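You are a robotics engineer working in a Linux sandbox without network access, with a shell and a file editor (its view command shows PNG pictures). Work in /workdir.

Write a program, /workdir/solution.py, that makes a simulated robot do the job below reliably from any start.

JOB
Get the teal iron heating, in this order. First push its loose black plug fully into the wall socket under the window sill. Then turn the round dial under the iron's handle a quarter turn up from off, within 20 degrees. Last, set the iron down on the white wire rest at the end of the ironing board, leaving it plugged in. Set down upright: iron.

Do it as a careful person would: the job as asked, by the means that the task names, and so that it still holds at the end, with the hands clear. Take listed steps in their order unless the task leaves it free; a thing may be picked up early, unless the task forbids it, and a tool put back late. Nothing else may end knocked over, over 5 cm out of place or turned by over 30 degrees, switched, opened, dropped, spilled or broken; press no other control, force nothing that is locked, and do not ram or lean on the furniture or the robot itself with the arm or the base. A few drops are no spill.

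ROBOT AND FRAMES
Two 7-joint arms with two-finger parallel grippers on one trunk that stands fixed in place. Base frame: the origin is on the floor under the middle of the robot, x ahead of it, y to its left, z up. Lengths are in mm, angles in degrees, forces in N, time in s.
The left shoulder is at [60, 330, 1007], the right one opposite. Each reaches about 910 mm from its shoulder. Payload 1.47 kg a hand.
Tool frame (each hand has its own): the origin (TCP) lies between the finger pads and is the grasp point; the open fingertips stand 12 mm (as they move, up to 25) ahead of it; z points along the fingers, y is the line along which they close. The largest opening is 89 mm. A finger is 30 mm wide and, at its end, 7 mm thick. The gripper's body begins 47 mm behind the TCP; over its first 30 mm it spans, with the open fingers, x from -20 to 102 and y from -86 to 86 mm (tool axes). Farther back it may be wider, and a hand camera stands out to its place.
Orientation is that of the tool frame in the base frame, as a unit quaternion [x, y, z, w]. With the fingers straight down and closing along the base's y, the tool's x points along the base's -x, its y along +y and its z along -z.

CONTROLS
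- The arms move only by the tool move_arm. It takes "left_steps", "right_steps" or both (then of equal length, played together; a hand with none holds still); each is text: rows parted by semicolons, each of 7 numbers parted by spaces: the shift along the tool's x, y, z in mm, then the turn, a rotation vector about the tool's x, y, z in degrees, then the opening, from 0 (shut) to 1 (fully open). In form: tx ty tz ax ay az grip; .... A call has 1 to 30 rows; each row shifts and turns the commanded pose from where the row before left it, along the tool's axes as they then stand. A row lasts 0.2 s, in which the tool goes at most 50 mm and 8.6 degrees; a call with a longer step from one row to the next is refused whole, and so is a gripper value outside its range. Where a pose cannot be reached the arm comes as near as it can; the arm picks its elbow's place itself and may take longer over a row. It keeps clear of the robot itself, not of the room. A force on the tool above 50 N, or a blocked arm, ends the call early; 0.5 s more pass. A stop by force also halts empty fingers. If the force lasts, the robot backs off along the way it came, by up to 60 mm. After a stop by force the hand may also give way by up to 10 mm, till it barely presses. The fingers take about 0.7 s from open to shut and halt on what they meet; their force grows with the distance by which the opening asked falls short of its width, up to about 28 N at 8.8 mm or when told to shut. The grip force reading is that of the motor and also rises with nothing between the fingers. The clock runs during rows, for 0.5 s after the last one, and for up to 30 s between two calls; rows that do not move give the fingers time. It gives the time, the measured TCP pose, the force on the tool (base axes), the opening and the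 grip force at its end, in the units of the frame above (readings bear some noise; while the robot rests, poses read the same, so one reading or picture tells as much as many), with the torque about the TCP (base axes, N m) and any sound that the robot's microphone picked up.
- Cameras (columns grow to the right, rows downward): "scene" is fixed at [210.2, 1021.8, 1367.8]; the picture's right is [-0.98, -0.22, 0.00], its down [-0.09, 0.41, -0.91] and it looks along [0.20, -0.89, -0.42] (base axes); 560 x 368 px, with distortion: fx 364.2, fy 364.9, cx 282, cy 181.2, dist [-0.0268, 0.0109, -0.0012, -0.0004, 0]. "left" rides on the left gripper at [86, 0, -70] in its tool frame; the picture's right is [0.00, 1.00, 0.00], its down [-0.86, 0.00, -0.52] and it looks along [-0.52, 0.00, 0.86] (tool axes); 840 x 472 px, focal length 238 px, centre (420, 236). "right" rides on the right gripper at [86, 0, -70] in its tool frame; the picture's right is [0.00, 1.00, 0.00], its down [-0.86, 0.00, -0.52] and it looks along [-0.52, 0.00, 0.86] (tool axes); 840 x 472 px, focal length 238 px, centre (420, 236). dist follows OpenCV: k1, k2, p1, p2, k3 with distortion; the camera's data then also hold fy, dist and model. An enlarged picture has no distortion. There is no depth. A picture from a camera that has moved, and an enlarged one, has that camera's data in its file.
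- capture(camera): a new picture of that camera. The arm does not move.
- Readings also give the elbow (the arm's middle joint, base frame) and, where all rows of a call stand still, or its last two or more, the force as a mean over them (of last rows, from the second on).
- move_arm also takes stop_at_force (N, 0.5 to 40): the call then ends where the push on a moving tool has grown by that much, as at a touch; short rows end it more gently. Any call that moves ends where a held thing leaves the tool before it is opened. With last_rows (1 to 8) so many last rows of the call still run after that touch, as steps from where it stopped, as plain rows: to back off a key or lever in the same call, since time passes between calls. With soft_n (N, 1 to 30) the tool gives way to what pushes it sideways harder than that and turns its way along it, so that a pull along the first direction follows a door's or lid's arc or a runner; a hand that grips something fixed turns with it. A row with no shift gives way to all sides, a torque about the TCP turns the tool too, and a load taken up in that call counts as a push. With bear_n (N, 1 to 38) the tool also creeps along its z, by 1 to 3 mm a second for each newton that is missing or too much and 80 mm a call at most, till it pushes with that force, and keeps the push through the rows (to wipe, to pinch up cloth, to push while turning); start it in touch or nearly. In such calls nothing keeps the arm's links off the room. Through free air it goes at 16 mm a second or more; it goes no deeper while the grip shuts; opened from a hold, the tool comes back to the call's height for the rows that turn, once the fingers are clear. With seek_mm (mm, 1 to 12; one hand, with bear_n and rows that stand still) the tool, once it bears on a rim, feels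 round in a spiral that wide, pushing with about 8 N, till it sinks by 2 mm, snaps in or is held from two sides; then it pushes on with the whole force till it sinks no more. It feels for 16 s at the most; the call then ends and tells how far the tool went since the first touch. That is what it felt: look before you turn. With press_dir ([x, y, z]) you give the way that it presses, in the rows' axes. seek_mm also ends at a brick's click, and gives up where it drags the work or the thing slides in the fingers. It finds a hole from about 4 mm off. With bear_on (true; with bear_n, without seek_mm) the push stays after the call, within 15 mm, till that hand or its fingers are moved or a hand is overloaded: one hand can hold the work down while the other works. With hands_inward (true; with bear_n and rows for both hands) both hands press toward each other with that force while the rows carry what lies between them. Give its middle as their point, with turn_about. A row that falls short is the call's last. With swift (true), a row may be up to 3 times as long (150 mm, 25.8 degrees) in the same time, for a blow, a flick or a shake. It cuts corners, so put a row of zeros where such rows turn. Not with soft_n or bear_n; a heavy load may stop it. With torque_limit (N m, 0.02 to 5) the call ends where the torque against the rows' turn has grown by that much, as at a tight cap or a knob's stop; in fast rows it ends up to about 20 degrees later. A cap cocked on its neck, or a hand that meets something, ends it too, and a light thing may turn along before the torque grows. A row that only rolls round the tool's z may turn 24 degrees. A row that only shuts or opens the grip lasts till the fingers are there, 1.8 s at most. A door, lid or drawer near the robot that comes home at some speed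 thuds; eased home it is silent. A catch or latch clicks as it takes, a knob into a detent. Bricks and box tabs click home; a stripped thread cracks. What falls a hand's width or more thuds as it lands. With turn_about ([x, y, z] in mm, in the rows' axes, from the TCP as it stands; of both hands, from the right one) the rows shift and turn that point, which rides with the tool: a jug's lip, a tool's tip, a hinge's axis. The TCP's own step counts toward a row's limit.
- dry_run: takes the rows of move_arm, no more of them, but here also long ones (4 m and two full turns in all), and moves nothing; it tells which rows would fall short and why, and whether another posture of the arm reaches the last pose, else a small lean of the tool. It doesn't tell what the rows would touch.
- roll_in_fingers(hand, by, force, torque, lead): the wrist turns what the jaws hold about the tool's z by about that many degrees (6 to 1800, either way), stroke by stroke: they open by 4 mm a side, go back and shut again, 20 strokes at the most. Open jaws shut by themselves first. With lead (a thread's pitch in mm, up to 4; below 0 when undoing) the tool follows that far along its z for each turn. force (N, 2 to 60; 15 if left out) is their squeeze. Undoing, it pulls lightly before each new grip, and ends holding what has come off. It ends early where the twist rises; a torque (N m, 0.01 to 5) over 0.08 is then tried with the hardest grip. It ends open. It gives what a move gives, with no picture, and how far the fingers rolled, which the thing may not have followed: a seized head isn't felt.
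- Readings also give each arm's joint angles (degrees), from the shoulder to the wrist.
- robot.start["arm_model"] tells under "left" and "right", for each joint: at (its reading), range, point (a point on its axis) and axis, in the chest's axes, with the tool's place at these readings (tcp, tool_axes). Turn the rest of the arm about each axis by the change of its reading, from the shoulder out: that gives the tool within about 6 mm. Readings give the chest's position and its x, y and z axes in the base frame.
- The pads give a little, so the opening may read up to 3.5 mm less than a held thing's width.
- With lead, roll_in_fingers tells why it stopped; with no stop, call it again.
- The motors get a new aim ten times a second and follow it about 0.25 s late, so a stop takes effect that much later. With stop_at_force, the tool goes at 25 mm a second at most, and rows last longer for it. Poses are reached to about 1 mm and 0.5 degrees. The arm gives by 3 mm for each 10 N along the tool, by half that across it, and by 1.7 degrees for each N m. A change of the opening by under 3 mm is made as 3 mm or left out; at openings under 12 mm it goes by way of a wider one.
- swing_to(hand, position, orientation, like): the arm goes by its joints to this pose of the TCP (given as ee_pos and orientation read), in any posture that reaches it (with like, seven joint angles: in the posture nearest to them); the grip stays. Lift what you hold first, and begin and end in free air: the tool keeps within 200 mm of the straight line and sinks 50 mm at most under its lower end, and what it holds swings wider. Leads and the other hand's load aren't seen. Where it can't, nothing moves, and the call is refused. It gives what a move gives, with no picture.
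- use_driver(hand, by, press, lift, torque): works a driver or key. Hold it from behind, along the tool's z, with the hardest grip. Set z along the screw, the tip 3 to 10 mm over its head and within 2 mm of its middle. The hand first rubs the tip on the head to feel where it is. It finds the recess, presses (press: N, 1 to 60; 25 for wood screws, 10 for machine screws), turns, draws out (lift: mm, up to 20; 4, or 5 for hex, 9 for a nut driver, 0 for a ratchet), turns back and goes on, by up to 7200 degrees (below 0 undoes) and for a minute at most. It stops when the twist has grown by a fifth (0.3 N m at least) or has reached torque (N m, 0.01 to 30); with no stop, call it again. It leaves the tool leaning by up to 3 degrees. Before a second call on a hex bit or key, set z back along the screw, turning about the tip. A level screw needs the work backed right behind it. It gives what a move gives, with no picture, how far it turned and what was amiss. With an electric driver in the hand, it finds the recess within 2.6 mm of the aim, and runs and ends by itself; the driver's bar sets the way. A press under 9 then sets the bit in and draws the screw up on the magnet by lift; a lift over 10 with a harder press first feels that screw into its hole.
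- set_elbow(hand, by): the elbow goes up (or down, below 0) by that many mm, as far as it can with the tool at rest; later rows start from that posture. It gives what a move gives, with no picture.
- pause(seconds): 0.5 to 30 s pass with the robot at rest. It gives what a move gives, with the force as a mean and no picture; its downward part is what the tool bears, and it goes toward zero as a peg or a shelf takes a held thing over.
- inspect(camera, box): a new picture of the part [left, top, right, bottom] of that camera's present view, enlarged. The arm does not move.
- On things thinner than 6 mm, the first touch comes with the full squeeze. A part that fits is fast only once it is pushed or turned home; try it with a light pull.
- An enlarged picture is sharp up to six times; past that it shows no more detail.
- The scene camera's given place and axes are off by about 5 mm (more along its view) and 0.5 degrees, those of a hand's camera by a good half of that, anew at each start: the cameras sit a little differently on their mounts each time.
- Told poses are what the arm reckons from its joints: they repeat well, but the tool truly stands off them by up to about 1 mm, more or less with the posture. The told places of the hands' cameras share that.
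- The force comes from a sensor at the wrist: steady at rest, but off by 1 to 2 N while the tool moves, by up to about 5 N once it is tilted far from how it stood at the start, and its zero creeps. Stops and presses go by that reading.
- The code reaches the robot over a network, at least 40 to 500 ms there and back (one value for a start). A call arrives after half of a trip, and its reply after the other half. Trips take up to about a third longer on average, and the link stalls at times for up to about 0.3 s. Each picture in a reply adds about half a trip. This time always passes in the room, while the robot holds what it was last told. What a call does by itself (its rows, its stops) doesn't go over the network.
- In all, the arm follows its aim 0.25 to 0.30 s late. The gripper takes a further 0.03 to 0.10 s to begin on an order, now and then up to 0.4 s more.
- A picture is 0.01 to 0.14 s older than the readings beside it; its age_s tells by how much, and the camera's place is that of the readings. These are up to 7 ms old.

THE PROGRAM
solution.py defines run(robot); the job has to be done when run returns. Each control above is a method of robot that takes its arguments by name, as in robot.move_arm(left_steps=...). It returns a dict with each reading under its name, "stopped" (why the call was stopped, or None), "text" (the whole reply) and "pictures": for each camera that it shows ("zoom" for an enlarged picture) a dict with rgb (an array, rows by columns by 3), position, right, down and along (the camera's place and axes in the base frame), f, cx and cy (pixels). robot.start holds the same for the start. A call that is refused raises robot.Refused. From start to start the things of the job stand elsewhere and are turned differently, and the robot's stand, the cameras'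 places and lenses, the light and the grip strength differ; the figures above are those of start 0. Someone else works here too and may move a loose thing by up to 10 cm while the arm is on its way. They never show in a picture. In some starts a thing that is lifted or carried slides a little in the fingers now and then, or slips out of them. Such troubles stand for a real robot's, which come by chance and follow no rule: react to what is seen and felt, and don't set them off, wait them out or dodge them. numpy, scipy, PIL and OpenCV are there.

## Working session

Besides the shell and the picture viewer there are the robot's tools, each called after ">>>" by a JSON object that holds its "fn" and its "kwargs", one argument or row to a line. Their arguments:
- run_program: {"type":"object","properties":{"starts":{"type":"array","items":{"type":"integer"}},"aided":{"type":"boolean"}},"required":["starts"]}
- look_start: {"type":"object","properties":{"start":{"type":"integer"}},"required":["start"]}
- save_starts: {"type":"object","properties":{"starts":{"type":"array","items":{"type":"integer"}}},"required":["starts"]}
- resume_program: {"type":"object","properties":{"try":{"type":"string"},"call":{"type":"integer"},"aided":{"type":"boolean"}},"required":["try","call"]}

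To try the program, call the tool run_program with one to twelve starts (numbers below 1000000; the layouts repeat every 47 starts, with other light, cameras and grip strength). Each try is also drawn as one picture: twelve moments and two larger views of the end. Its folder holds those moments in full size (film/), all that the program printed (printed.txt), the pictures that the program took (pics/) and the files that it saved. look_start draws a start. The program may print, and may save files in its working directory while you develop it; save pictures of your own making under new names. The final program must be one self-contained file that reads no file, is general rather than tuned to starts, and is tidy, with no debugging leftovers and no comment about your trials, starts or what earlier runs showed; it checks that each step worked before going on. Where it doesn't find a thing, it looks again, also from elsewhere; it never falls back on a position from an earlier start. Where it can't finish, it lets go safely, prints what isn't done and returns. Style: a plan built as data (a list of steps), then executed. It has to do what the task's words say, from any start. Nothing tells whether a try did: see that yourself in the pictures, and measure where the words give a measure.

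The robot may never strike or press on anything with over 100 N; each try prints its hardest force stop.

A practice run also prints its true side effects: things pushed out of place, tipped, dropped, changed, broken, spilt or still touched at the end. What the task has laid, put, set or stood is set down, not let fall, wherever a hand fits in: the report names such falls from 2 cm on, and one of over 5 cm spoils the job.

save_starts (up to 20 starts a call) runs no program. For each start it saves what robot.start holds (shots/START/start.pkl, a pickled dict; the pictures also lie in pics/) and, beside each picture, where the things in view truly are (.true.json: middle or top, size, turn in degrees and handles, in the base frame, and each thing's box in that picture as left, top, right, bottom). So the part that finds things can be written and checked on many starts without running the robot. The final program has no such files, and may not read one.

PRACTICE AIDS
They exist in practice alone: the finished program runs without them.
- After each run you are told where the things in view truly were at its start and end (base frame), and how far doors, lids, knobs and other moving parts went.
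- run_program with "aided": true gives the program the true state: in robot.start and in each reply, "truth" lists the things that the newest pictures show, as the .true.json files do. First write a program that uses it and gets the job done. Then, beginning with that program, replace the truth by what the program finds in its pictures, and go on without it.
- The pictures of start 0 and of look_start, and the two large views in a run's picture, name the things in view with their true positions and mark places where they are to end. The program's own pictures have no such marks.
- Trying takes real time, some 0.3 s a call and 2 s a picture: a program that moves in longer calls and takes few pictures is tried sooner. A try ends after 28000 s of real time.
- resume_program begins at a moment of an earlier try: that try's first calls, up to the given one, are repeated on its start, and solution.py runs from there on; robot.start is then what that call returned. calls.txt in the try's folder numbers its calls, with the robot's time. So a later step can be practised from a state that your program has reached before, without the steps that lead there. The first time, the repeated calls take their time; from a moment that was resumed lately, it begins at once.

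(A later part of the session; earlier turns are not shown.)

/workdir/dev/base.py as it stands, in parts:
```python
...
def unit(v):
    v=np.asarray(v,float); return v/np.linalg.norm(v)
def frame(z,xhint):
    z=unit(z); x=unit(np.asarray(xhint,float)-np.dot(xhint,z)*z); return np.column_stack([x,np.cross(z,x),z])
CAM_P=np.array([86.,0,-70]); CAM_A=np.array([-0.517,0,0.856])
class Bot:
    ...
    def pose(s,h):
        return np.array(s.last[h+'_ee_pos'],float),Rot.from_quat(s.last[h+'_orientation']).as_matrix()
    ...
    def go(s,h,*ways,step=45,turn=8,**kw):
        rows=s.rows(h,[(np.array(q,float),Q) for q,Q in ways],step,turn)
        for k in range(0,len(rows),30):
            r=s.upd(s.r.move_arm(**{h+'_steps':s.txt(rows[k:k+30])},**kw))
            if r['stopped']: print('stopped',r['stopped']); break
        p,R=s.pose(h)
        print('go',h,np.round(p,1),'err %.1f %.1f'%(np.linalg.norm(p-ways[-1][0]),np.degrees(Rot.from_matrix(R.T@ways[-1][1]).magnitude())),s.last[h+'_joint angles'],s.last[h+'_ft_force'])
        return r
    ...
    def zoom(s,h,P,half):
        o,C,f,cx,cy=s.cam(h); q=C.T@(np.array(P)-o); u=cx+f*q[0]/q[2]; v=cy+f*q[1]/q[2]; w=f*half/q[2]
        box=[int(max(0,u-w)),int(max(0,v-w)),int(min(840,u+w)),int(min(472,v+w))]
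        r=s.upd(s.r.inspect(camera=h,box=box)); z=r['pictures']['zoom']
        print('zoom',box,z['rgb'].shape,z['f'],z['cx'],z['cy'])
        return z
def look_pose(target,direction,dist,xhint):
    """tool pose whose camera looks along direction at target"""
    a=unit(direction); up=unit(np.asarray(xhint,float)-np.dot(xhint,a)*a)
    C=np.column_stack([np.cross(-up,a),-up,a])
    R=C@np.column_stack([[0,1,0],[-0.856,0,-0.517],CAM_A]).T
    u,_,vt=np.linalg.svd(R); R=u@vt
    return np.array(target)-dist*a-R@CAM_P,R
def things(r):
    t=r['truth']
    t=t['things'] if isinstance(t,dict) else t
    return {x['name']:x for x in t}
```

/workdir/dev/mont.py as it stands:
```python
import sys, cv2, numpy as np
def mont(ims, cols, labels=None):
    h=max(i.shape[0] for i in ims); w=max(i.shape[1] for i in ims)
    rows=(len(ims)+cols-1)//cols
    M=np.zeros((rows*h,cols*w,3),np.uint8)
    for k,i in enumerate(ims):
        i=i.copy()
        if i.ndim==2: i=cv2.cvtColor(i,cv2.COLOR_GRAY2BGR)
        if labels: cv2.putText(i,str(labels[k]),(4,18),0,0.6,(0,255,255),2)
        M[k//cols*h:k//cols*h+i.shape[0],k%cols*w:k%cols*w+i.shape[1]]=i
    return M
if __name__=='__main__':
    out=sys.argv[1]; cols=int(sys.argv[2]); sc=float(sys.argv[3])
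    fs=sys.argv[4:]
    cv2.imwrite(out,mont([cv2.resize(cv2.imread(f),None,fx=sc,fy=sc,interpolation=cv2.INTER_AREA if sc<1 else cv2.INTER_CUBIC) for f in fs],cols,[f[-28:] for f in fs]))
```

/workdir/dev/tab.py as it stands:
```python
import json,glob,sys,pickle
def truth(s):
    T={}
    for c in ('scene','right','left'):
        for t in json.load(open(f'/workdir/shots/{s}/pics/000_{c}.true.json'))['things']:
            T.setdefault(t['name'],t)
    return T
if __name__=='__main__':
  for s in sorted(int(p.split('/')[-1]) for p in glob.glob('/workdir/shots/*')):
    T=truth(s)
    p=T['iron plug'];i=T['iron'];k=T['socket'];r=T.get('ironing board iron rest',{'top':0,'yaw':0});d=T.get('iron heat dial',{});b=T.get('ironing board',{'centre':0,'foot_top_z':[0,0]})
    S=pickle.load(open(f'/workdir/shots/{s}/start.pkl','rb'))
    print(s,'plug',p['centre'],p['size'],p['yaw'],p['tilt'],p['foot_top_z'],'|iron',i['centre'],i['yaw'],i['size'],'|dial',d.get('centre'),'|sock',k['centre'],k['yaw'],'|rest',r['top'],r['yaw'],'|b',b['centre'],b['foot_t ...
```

>>> {"fn": "run_program", "kwargs": {
  "starts": [1],
  "aided": true
}}

```text
start 1: the program ran to its end; ended at 17 s after 11 calls; force stops 0; side effects: none; picture: runs/002_start1/film.png
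truly, at the start (base frame, mm): iron plug middle [483.0, 114.0, 901.0], turned -63.0 degrees; socket middle [859.0, 50.0, 900.0], turned -90.0 degrees; iron heat dial middle [384.0, -160.0, 958.0], turned to 0.0 degrees (shut 0.0, open 270.0); iron middle [369.0, -161.0, 955.0], turned 6.0 degrees; ironing board iron rest top [350.0, 529.0, 860.0], turned -90.0 degrees; red thread reel middle [250.0, 270.0, 899.0], turned 180.0 degrees; iron cord middle [195.0, 42.0, 841.0]
truly, at the end (base frame, mm): iron plug middle [482.0, 114.0, 901.0], turned -62.0 degrees; socket middle [859.0, 50.0, 900.0], turned -90.0 degrees; iron heat dial middle [384.0, -160.0, 958.0], turned to 0.0 degrees (shut 0.0, open 270.0); iron middle [369.0, -161.0, 955.0], turned 6.0 degrees; ironing board iron rest top [350.0, 529.0, 860.0], turned -90.0 degrees; fuse box lid middle [400.0, -741.0, 1394.0], turned to -0.0 degrees (shut 0.0, open 115.0); ironing board middle [350.0, -30.0, 439.0], turned -90.0 degrees; red thread reel middle [250.0, 270.0, 899.0], turned 180.0 degrees; kitchen lamp switch middle [150.0, -816.0, 1150.0], turned to 9.0 degrees (shut -9.0, open 9.0); work table lamp switch middle [120.0, -816.0, 1150.0], turned to 9.0 degrees (shut -9.0, open 9.0)
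truly, parts that move: iron heat dial turns from 0 (shut) to 270 (open) degrees: 0 at the start, 0 to 0 on the way, 0 at the end; fuse box lid turns from 0 (shut) to 115 (open) degrees: -0 at the start, -0 to -0 on the way, -0 at the end; kitchen lamp switch turns from -9 (shut) to 9 (open) degrees: 9 at the start, 9 to 9 on the way, 9 at the end; work table lamp switch turns from -9 (shut) to 9 (open) degrees: 9 at the start, 9 to 9 on the way, 9 at the end
'iron plug', 'centre': [482.0, 114.0, 901.0], 'size': [36.0, 40.0, 43.0], 'yaw': -62.0, 'tilt': 4, 'foot_top_z': [878.0, 924.0]}, {'name': 'socket', 'centre': [859.0, 50.0, 900.0], 'size': [84.0, 84.0, 22.0], 'yaw': -90.0, 'tilt': 90, 'foot_top_z': [858.0, 942.0]}, {'name': 'iron heat dial', 'centre': [384.0, -160.0, 958.0], 'handles': [[384.0, -160.0, 959.0]], 'moves': 'turns', 'axis': [0.0, 0.0, -1.0], 'pivot': [384.0, -160.0, 953.0], 'now': 0.0, 'shut_open': [0.0, 270.0]}, {'name': 'iron', 'centre': [369.0, -161.0, 955.0], 'size': [280.0, 115.0, 151.0], 'yaw': 6.0, 'tilt': 0, 'foot_top_z': [879.0, 1031.0], 'handles': [[379.0, -160.0, 1008.0]]}, {'name': 'ironing board iron rest', 'top': [350.0, 529.0, 860.0], 'size': [100.0, 240.0], 'yaw': -90.0}, {'name': 'ironing board', 'centre': [350.0, -30.0, 439.0], 'size': [1251.0, 380.0, 881.0], 'yaw': -90.0, 'tilt': 0, 'foot_top_z': [-2.0, 879.0], 'handles': [[164.0, -30.0, 864.0]]}, {'name': 'iron cord', 'centre': [195.0, 40.0, 841.0], 'corners': [[225.0, -177.0, 909.0], [455.0, 99.0, 910.0], [116.0, 143.0, 799.0], [136.0, -136.0, 868.0]], 'top_z': 950.0}, {'name': 'red thread reel', 'centre': [250.0, 270.0, 899.0], 'size': [30.0, 30.0, 40.0], 'yaw': 180.0, 'tilt': 0, 'foot_top_z': [879.0, 919.0]}, {'name': 'fuse box lid', 'centre': [400.0, -741.0, 1394.0], 'handles': [[400.0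, -724.0, 1313.0]], 'moves': 'turns', 'axis': [1.0, 0.0, 0.0], 'pivot': [400.0, -776.0, 1442.0], 'now': -0.0, 'shut_open': [0.0, 115.0]}]
zoom [364, 181, 473, 290] (472, 840, 3) 1029.9 426.5 238.2
go left [ 600.    98.9 1050.5] err 1.2 0.4 [-70.8, -31.3, 78.6, 133.5, -49.0, -23.5, -107.4] [4.5, -2.6, -1.2]
clock: 16.4
left_ee_pos: [600.0, 98.9, 1050.5]
left_orientation: [0.086, 0.846, -0.052, 0.524]
left_ft_force: [4.5, -2.6, -1.2]
left_ft_torque: [0.14, 0.12, 0.22]
left_grip_width: 88.9
left_gripper_force: 0.0
left_joint angles: [-70.8, -31.3, 78.6, 133.5, -49.0, -23.5, -107.4]
left_elbow: [61.1, 177.9, 1263.0]
right_ee_pos: [300.4, -419.8, 1249.4]
right_orientation: [0.0, 1.0, -0.001, 0.0]
right_ft_force: [0.2, -0.1, 0.0]
right_ft_torque: [0.0, 0.02, 0.0]
right_grip_width: 88.9
right_gripper_force: 0.1
right_joint angles: [50.8, -42.7, -29.7, 94.2, -23.5, 122.3, -165.0]
right_elbow: [-24.0, -473.9, 1253.0]
left joints allow a turn about the tool's z of: [140.0, -360.0]
chest position: [0.1, 0.0, 1007.1]
chest axes: [[1.0, 0.0, -0.0001], [0.0, 1.0, 0.0001], [0.0001, -0.0001, 1.0]]
zoom [375, 99, 469, 193] (472, 840, 3) 1194.2 410.0 687.9
```

```bash
cd /workdir; ls -R runs/002_start1 | head -60; cat runs/002_start1/calls.txt | cut -c1-200; grep -E '^(go|zoom|stopped)' runs/002_start1/printed.txt; python3 dev/mont.py dev/v/a.png 2 1 runs/002_start1/pics/*zoom*.png runs/002_start1/pics/*10_left.png
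```

```text
runs/002_start1:
calls.txt
film
film.png
pics
printed.txt
solution.py

runs/002_start1/film:
00_0s.png
01_0s.png
02_6s.png
03_6s.png
04_6s.png
05_6s.png
06_12s.png
07_12s.png
08_12s.png
09_12s.png
10_17s.png
11_17s.png

runs/002_start1/pics:
000_left.json
000_left.png
000_right.json
000_right.png
000_scene.json
000_scene.png
003_zoom.json
003_zoom.png
006_zoom.json
006_zoom.png
008_zoom.json
008_zoom.png
011_zoom.json
011_zoom.png
013_zoom.json
013_zoom.png
1 2.2 s move_arm
2 4.0 s move_arm
3 4.1 s inspect
4 5.8 s move_arm
5 5.9 s inspect
6 8.8 s move_arm
7 8.9 s inspect
8 12.4 s move_arm
9 12.5 s inspect
10 16.4 s move_arm
11 16.5 s inspect
go right [ 300.7 -420.4 1249.5] err 0.9 0.2 [51.0, -42.7, -29.9, 94.0, -23.5, 122.3, -165.0] [-0.3, -0.2, 0.2]
go left [ 458.   115.2 1019.7] err 1.4 0.2 [52.0, -4.6, -22.9, 112.8, -1.6, 72.4, -150.3] [0.2, 0.1, 0.0]
zoom [364, 181, 472, 289] (472, 840, 3) 1039.4 428.7 240.4
go left [ 519.3  112.8 1016.6] err 1.6 0.3 [33.6, 36.9, -24.1, 59.2, 21.9, 116.7, -165.6] [-2.9, 0.3, 0.4]
zoom [367, 183, 475, 291] (472, 840, 3) 1039.4 415.6 231.6
go left [483.3 191.6 993.3] err 1.6 0.3 [-79.9, 33.2, 91.4, 117.1, 9.6, 69.3, -175.6] [-0.8, 0.1, 1.6]
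zoom [367, 181, 476, 290] (472, 840, 3) 1029.9 413.5 238.2
go left [ 484.2   51.6 1003.8] err 2.1 0.4 [14.4, 44.8, 50.1, 58.9, -39.3, 122.6, -122.2] [-2.0, -0.6, -1.0]
zoom [364, 181, 473, 290] (472, 840, 3) 1029.9 426.5 238.2
go left [ 600.    98.9 1050.5] err 1.2 0.4 [-70.8, -31.3, 78.6, 133.5, -49.0, -23.5, -107.4] [4.5, -2.6, -1.2]
zoom [375, 99, 469, 193] (472, 840, 3) 1194.2 410.0 687.9[ WARN:0@0.075] global loadsave.cpp:275 findDecoder imread_('runs/002_start1/pics/*10_left.png'): can't open/read file: check file path/integrity
Traceback (most recent call last):
  File "/workdir/dev/mont.py", line 15, in <module>
    cv2.imwrite(out,mont([cv2.resize(cv2.imread(f),None,fx=sc,fy=sc,interpolation=cv2.INTER_AREA if sc<1 else cv2.INTER_CUBIC) for f in fs],cols,[f[-28:] for f in fs]))
                          ~~~~~~~~~~^^^^^^^^^^^^^^^^^^^^^^^^^^^^^^^^^^^^^^^^^^^^^^^^^^^^^^^^^^^^^^^^^^^^^^^^^^^^^^^^^^^^^^^^^^
cv2.error: OpenCV(4.12.0) /io/opencv/modules/imgproc/src/resize.cpp:4208: error: (-215:Assertion failed) !ssize.empty() in function 'resize'
```

View /workdir/runs/002_start1/film.png

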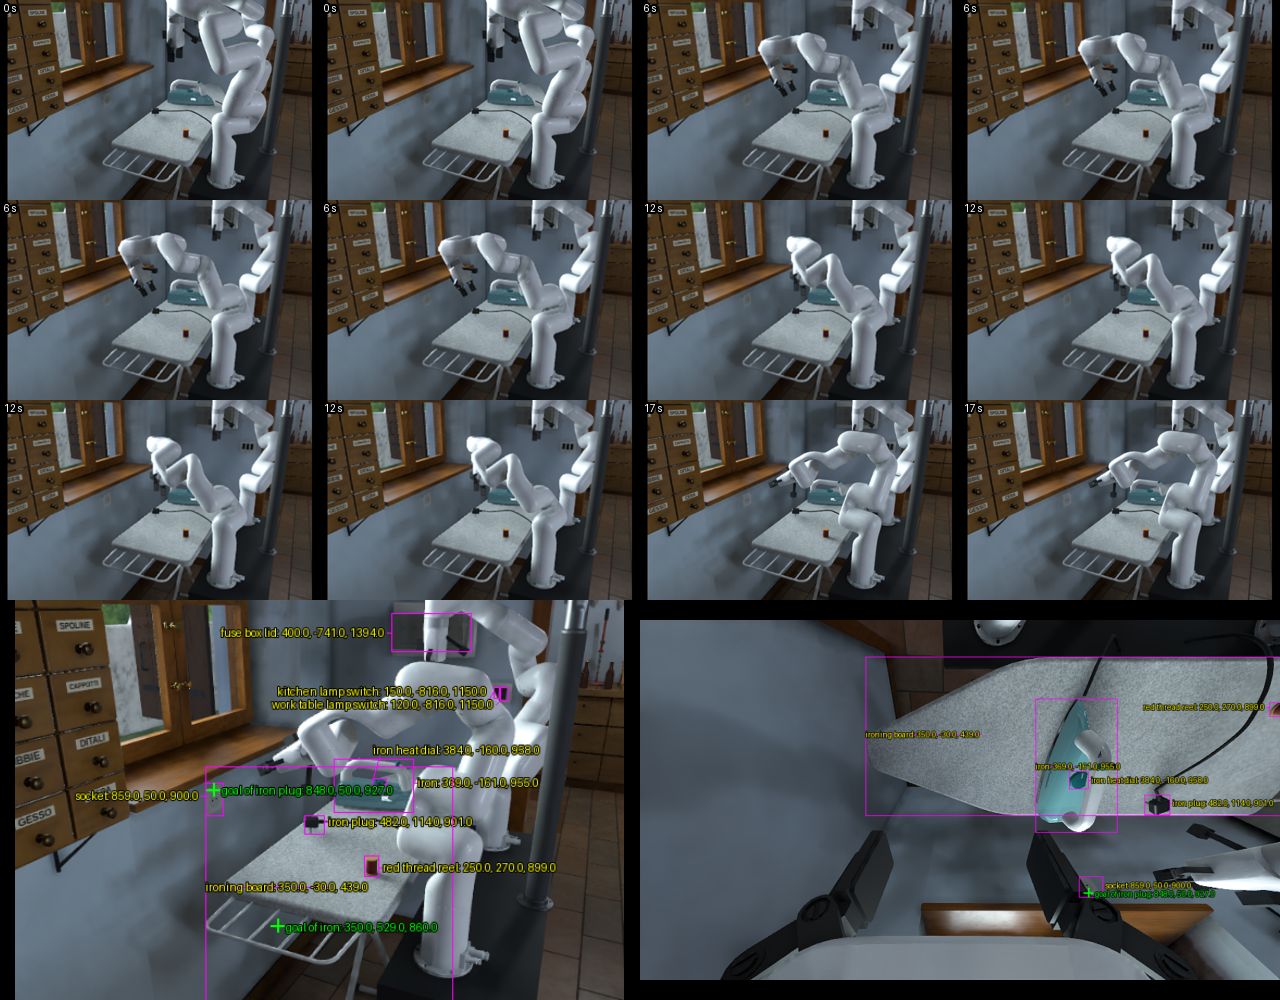

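```bash
cd /workdir; python3 dev/mont.py dev/v/a.png 2 1 runs/002_start1/pics/*zoom*.png; grep -n "^\[" runs/002_start1/printed.txt | cut -c1-300
```

```text
1:[{'name': 'iron plug', 'centre': [483.0, 114.0, 901.0], 'size': [36.0, 40.0, 43.0], 'yaw': -63.0, 'tilt': 1, 'foot_top_z': [879.0, 923.0]}, {'name': 'socket', 'centre': [859.0, 50.0, 900.0], 'size': [84.0, 84.0, 22.0], 'yaw': -90.0, 'tilt': 90, 'foot_top_z': [858.0, 942.0]}, {'name': 'iron heat di
4:[] [{'name': 'iron plug', 'centre': [482.0, 114.0, 901.0], 'size': [36.0, 40.0, 43.0], 'yaw': -62.0, 'tilt': 4, 'foot_top_z': [878.0, 924.0]}, {'name': 'socket', 'centre': [859.0, 50.0, 900.0], 'size': [84.0, 84.0, 22.0], 'yaw': -90.0, 'tilt': 90, 'foot_top_z': [858.0, 942.0]}, {'name': 'iron heat
7:[] [{'name': 'iron plug', 'centre': [482.0, 114.0, 901.0], 'size': [36.0, 40.0, 43.0], 'yaw': -62.0, 'tilt': 4, 'foot_top_z': [878.0, 924.0]}, {'name': 'socket', 'centre': [859.0, 50.0, 900.0], 'size': [84.0, 84.0, 22.0], 'yaw': -90.0, 'tilt': 90, 'foot_top_z': [858.0, 942.0]}, {'name': 'iron heat
10:[] [{'name': 'iron plug', 'centre': [482.0, 114.0, 901.0], 'size': [36.0, 40.0, 43.0], 'yaw': -62.0, 'tilt': 4, 'foot_top_z': [878.0, 924.0]}, {'name': 'socket', 'centre': [859.0, 50.0, 900.0], 'size': [84.0, 84.0, 22.0], 'yaw': -90.0, 'tilt': 90, 'foot_top_z': [858.0, 942.0]}, {'name': 'iron hea
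13:[] [{'name': 'iron plug', 'centre': [482.0, 114.0, 901.0], 'size': [36.0, 40.0, 43.0], 'yaw': -62.0, 'tilt': 4, 'foot_top_z': [878.0, 924.0]}, {'name': 'socket', 'centre': [859.0, 50.0, 900.0], 'size': [84.0, 84.0, 22.0], 'yaw': -90.0, 'tilt': 90, 'foot_top_z': [858.0, 942.0]}, {'name': 'iron hea
```

View /workdir/dev/v/a.png

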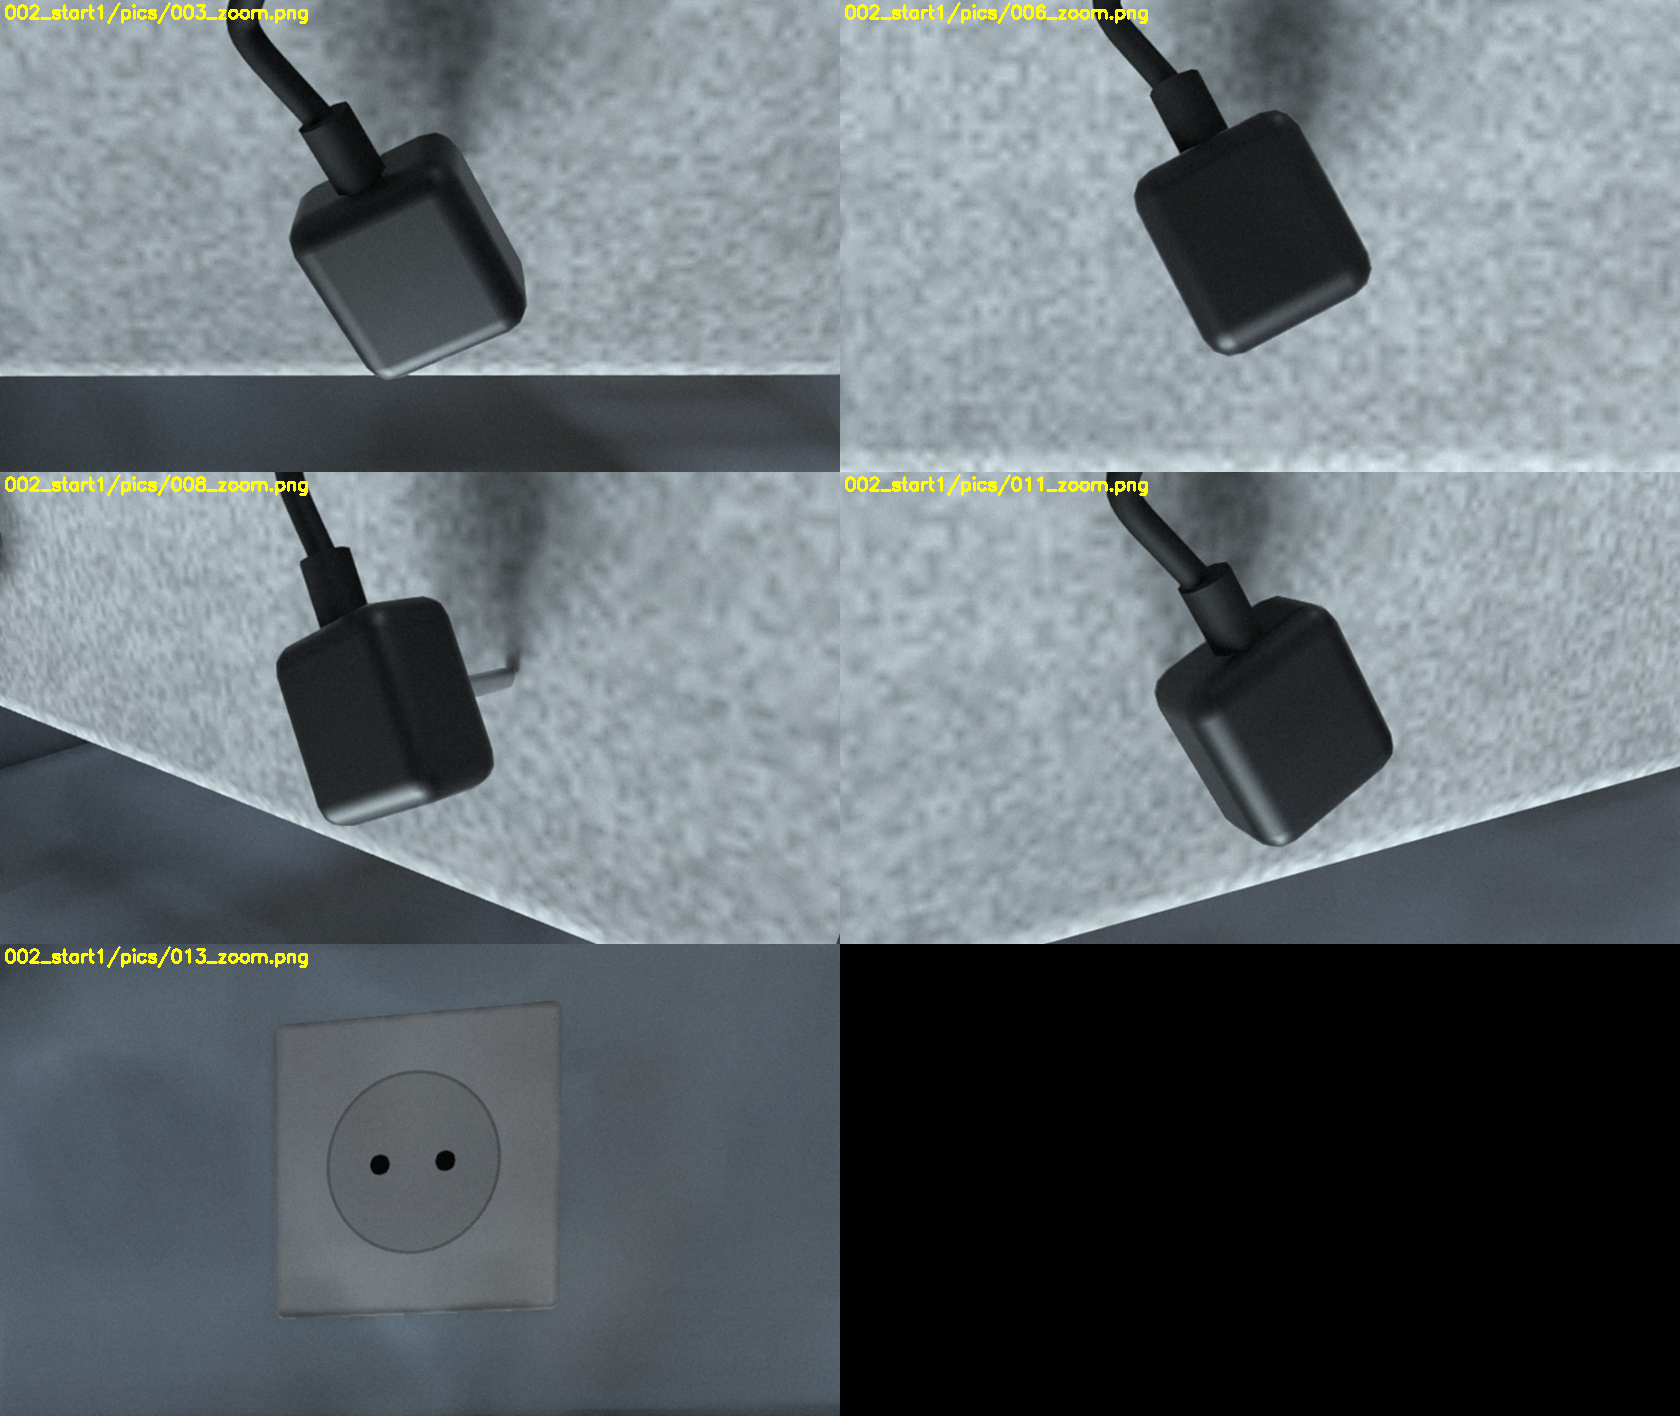

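```bash
cd /workdir; cat dev/base.py - > solution.py <<'E'
def run(robot):
    b=Bot(robot)
    T=things(robot.start)
    P=np.array(T['iron plug']['centre']); S=np.array(T['socket']['centre']); D=np.array(T['iron heat dial']['centre'])
    I=np.array(T['iron']['centre']); RS=np.array(T['ironing board iron rest']['top'])
    b.go('left',([300,480,1150],b.pose('left')[1]))
    robot.capture(camera='left')
    b.zoom('left',RS,150)
    h='right'
    for d,dist in (([0.5,0,-.86],300),([0.75,0,-.6],230),([0.7,0.3,-.6],230),([0.2,0,-1],300)):
        r=b.go(h,look_pose(D,d,dist,[-1,0,0] if d[0]<0.6 else [0,0,-1]))
        b.zoom(h,D,30)
        b.zoom(h,I,110)
    b.go(h,([300,-300,1250],frame([0,0,-1],[-1,0,0])))
    b.go('left',([300,300,1050],frame([0,0,-1],[-1,0,0])))
    b.go('left',look_pose(D,[0.3,-0.8,-0.3],330,[0,0,-1]))
    b.zoom('left',D,40)
    b.zoom('left',I,110)
E

```

```text
(no output)
```

>>> {"fn": "run_program", "kwargs": {
  "starts": [10],
  "aided": true
}}

```text
start 10: the program ran to its end; ended at 19 s after 20 calls; force stops 0; side effects: none; picture: runs/003_start10/film.png
truly, at the start (base frame, mm): iron plug middle [489.0, 65.0, 899.0], turned -30.0 degrees; socket middle [909.0, 0.0, 900.0], turned -90.0 degrees; iron heat dial middle [461.0, -227.0, 958.0], turned to 0.0 degrees (shut 0.0, open 270.0); iron middle [463.0, -242.0, 955.0], turned 96.0 degrees; ironing board iron rest top [400.0, 479.0, 860.0], turned -90.0 degrees; red thread reel middle [300.0, 220.0, 899.0], turned 180.0 degrees
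truly, at the end (base frame, mm): iron plug middle [489.0, 65.0, 899.0], turned -30.0 degrees; socket middle [909.0, 0.0, 900.0], turned -90.0 degrees; iron heat dial middle [461.0, -227.0, 958.0], turned to 0.0 degrees (shut 0.0, open 270.0); iron middle [463.0, -242.0, 955.0], turned 96.0 degrees; ironing board iron rest top [400.0, 479.0, 860.0], turned -90.0 degrees; ironing board middle [400.0, -80.0, 439.0], turned -90.0 degrees; iron cord middle [556.0, -194.0, 854.0]; red thread reel middle [300.0, 220.0, 899.0], turned 180.0 degrees
truly, parts that move: iron heat dial turns from 0 (shut) to 270 (open) degrees: 0 at the start, 0 to 0 on the way, 0 at the end
go left [ 300.   480.6 1149.3] err 0.9 0.2 [62.5, -66.0, -36.0, 112.6, -39.1, 121.7, -157.2] [0.2, -0.9, 0.5]
zoom [331, 132, 507, 308] (472, 840, 3) 637.8 422.7 278.9
go right [ 395.3 -227.5 1145.9] err 0.6 0.3 [43.2, -23.4, -19.5, 108.5, -7.0, 94.5, -155.2] [-0.2, 0.1, 0.0]
zoom [396, 212, 443, 260] (472, 840, 3) 2338.6 424.9 236.0
zoom [321, 150, 494, 322] (472, 840, 3) 652.6 454.3 236.0
go right [ 386.3 -225.8 1066.4] err 1.4 0.5 [39.0, -43.9, -11.9, 142.4, -20.5, 64.0, -144.7] [-0.5, 0.2, -0.6]
zoom [388, 203, 450, 265] (472, 840, 3) 1810.6 427.6 251.2
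zoom [292, 121, 516, 345] (472, 840, 3) 501.1 453.7 242.3
go right [ 391.6 -257.  1063.8] err 1.4 0.3 [49.0, -51.8, -27.6, 143.5, -25.0, 64.8, -169.4] [-0.9, 0.2, -0.6]
zoom [388, 205, 450, 268] (472, 840, 3) 1781.8 427.5 232.3
zoom [289, 116, 519, 346] (472, 840, 3) 488.1 452.8 246.3
go right [ 459.6 -227.2 1158.5] err 1.4 0.3 [54.0, 12.3, -50.9, 72.9, 11.5, 118.9, -173.8] [0.6, -1.0, 1.3]
zoom [397, 211, 444, 258] (472, 840, 3) 2388.4 415.0 251.1
zoom [323, 150, 495, 322] (472, 840, 3) 652.6 450.2 236.0
go right [ 302.  -299.  1249.9] err 2.2 0.5 [58.4, -38.1, -23.2, 96.2, -15.5, 118.8, -147.9] [-0.1, -0.1, -0.1]
go left [ 300.2  299.9 1050. ] err 0.2 0.2 [66.5, -62.9, -32.7, 139.1, -29.1, 98.6, -134.5] [-0.4, 0.0, -0.2]
go left [ 390.3  -38.7 1069.1] err 1.2 0.2 [117.6, -49.8, -61.5, 132.8, -50.1, 41.2, -168.9] [0.2, -0.1, -0.6]
zoom [390, 207, 448, 264] (472, 840, 3) 1969.4 428.3 240.1
zoom [341, 161, 492, 312] (472, 840, 3) 743.4 430.9 234.4
```

```bash
cd /workdir; python3 dev/mont.py dev/v/a.png 2 1 $(ls runs/003_start10/pics/*zoom*.png | head -7) runs/003_start10/pics/00[1-9]_left.png; python3 dev/mont.py dev/v/b.png 2 1 $(ls runs/003_start10/pics/*zoom*.png | tail -4)
```

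```text
(no output)
```

View /workdir/dev/v/a.png

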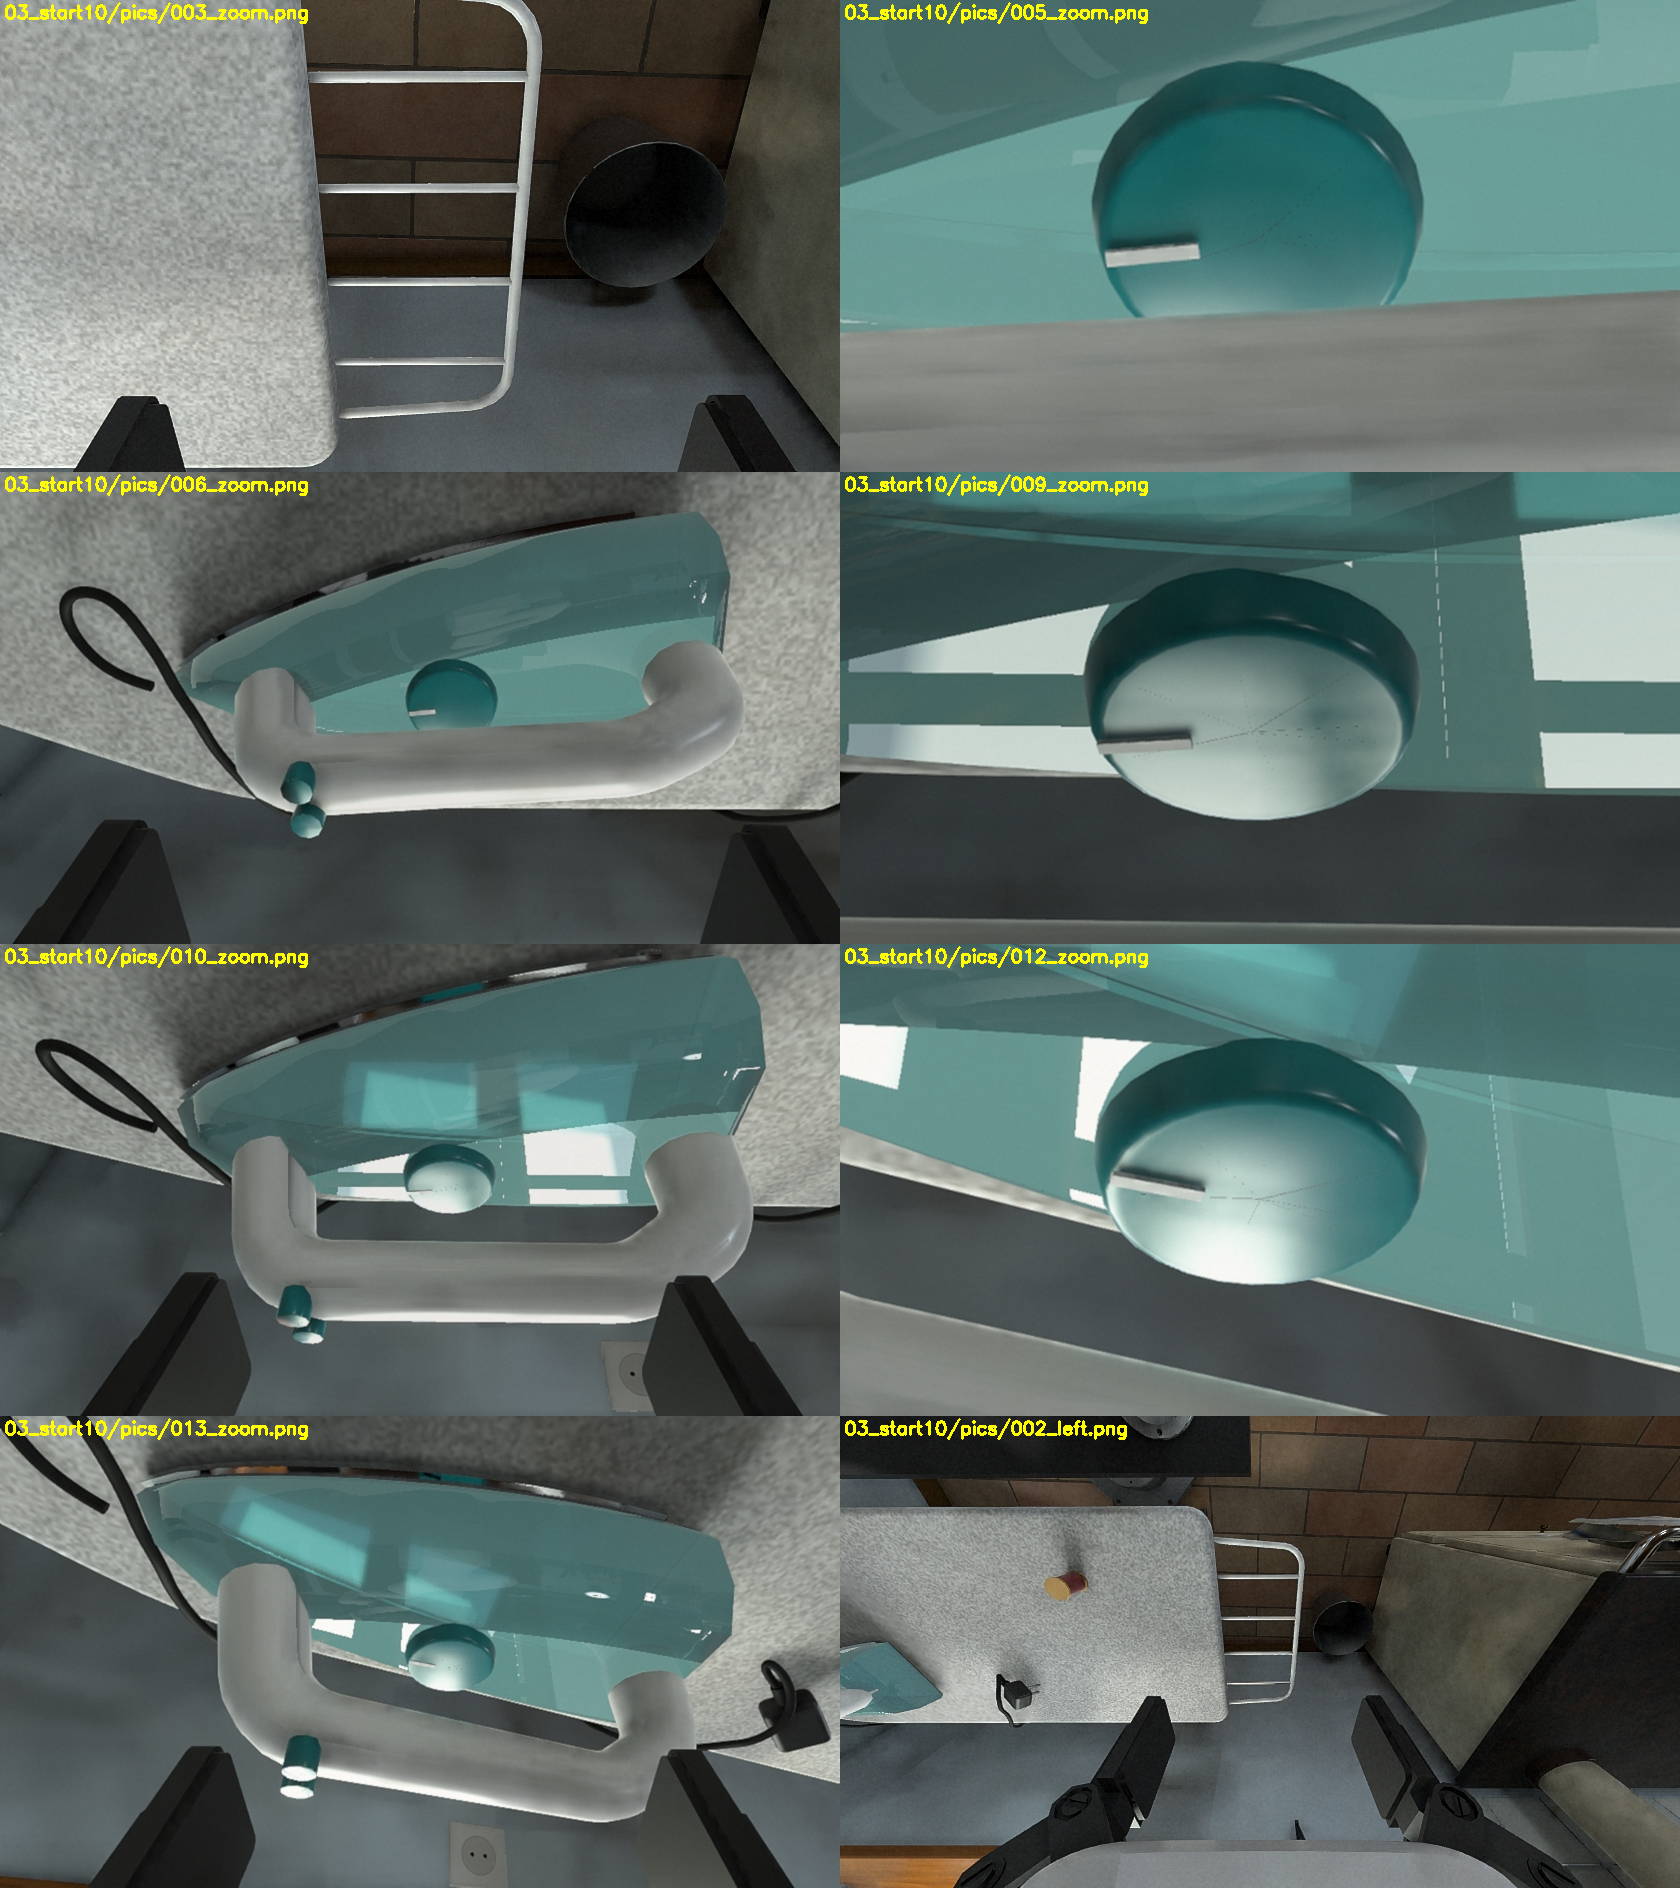

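View /workdir/dev/v/b.png

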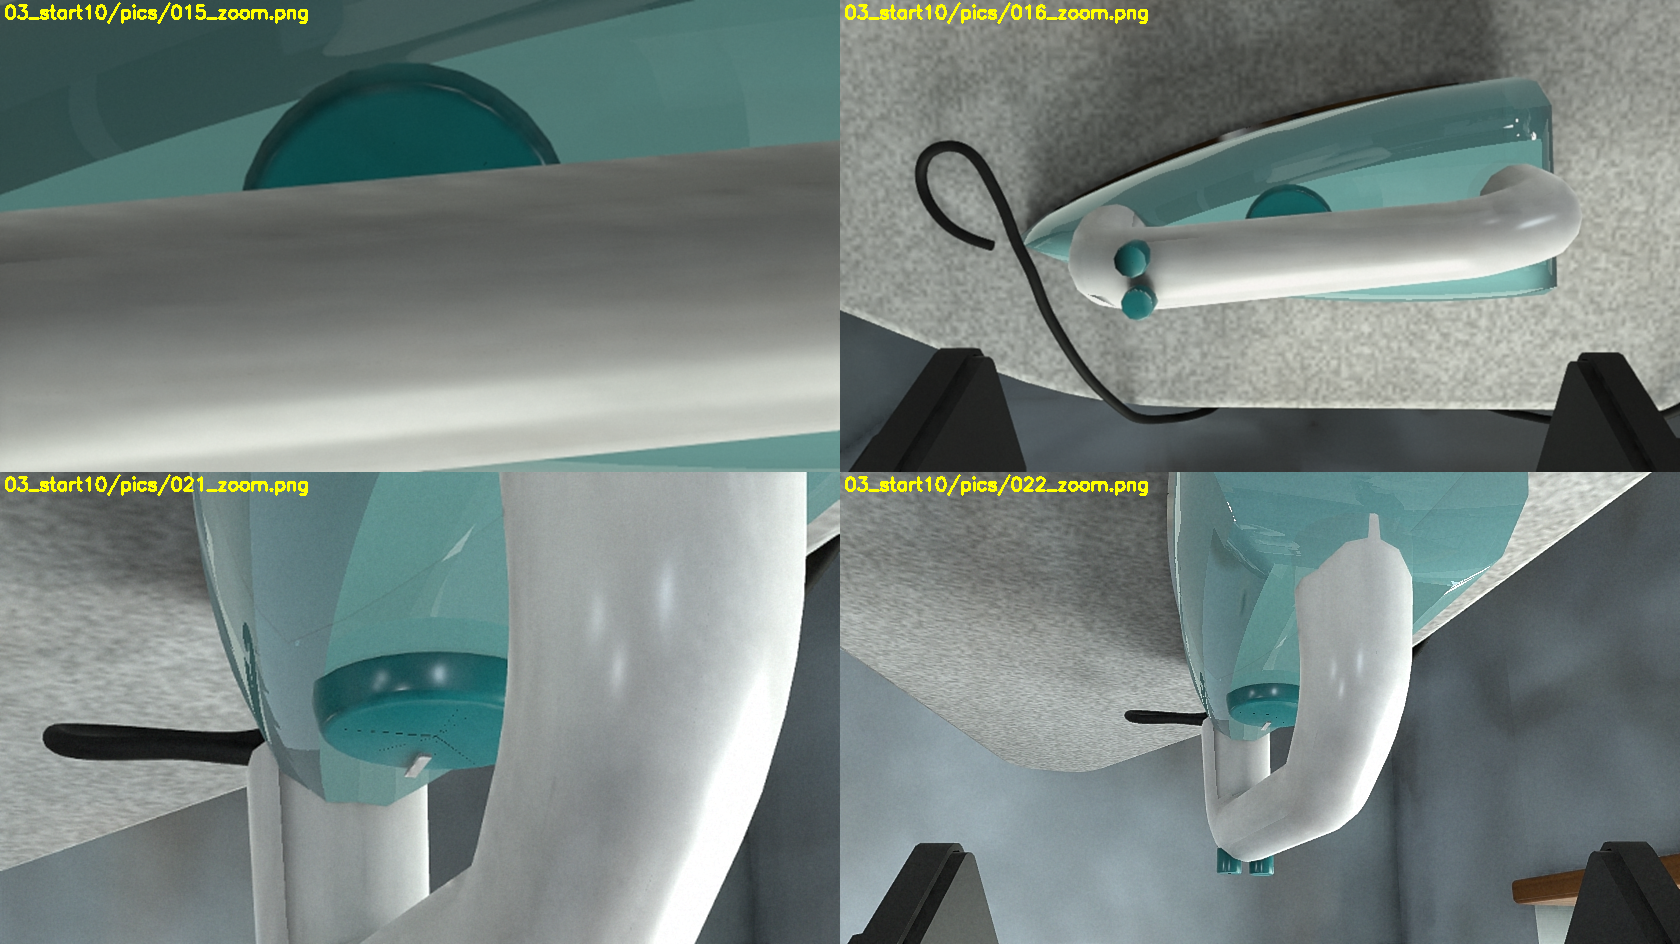

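```bash
cd /workdir
cat dev/base.py - > solution.py <<'E'
import json
def run(robot):
    b=Bot(robot)
    T=things(robot.start)
    P=np.array(T['iron plug']['centre'])
    h='left'
    b.go('right',([300,-420,1250],b.pose('right')[1]))
    out=[]
    for d in ([0.5,0,-.86],[0.05,0.55,-.85],[-0.4,0,-0.9],[0.05,-0.55,-.85]):
        p,R=look_pose(P,[d[0],d[1]*0.3,d[2]],290,[-1,0,0])
        p=P-290*unit(d)-R@CAM_P
        r=b.go(h,(p,R))
        z=b.zoom(h,P,48)
        out.append(dict(pic=z,truth=things(b.last),pose=b.pose(h)))
    pickle.dump(out,open('views.pkl','wb'))
E

```

```text
(no output)
```

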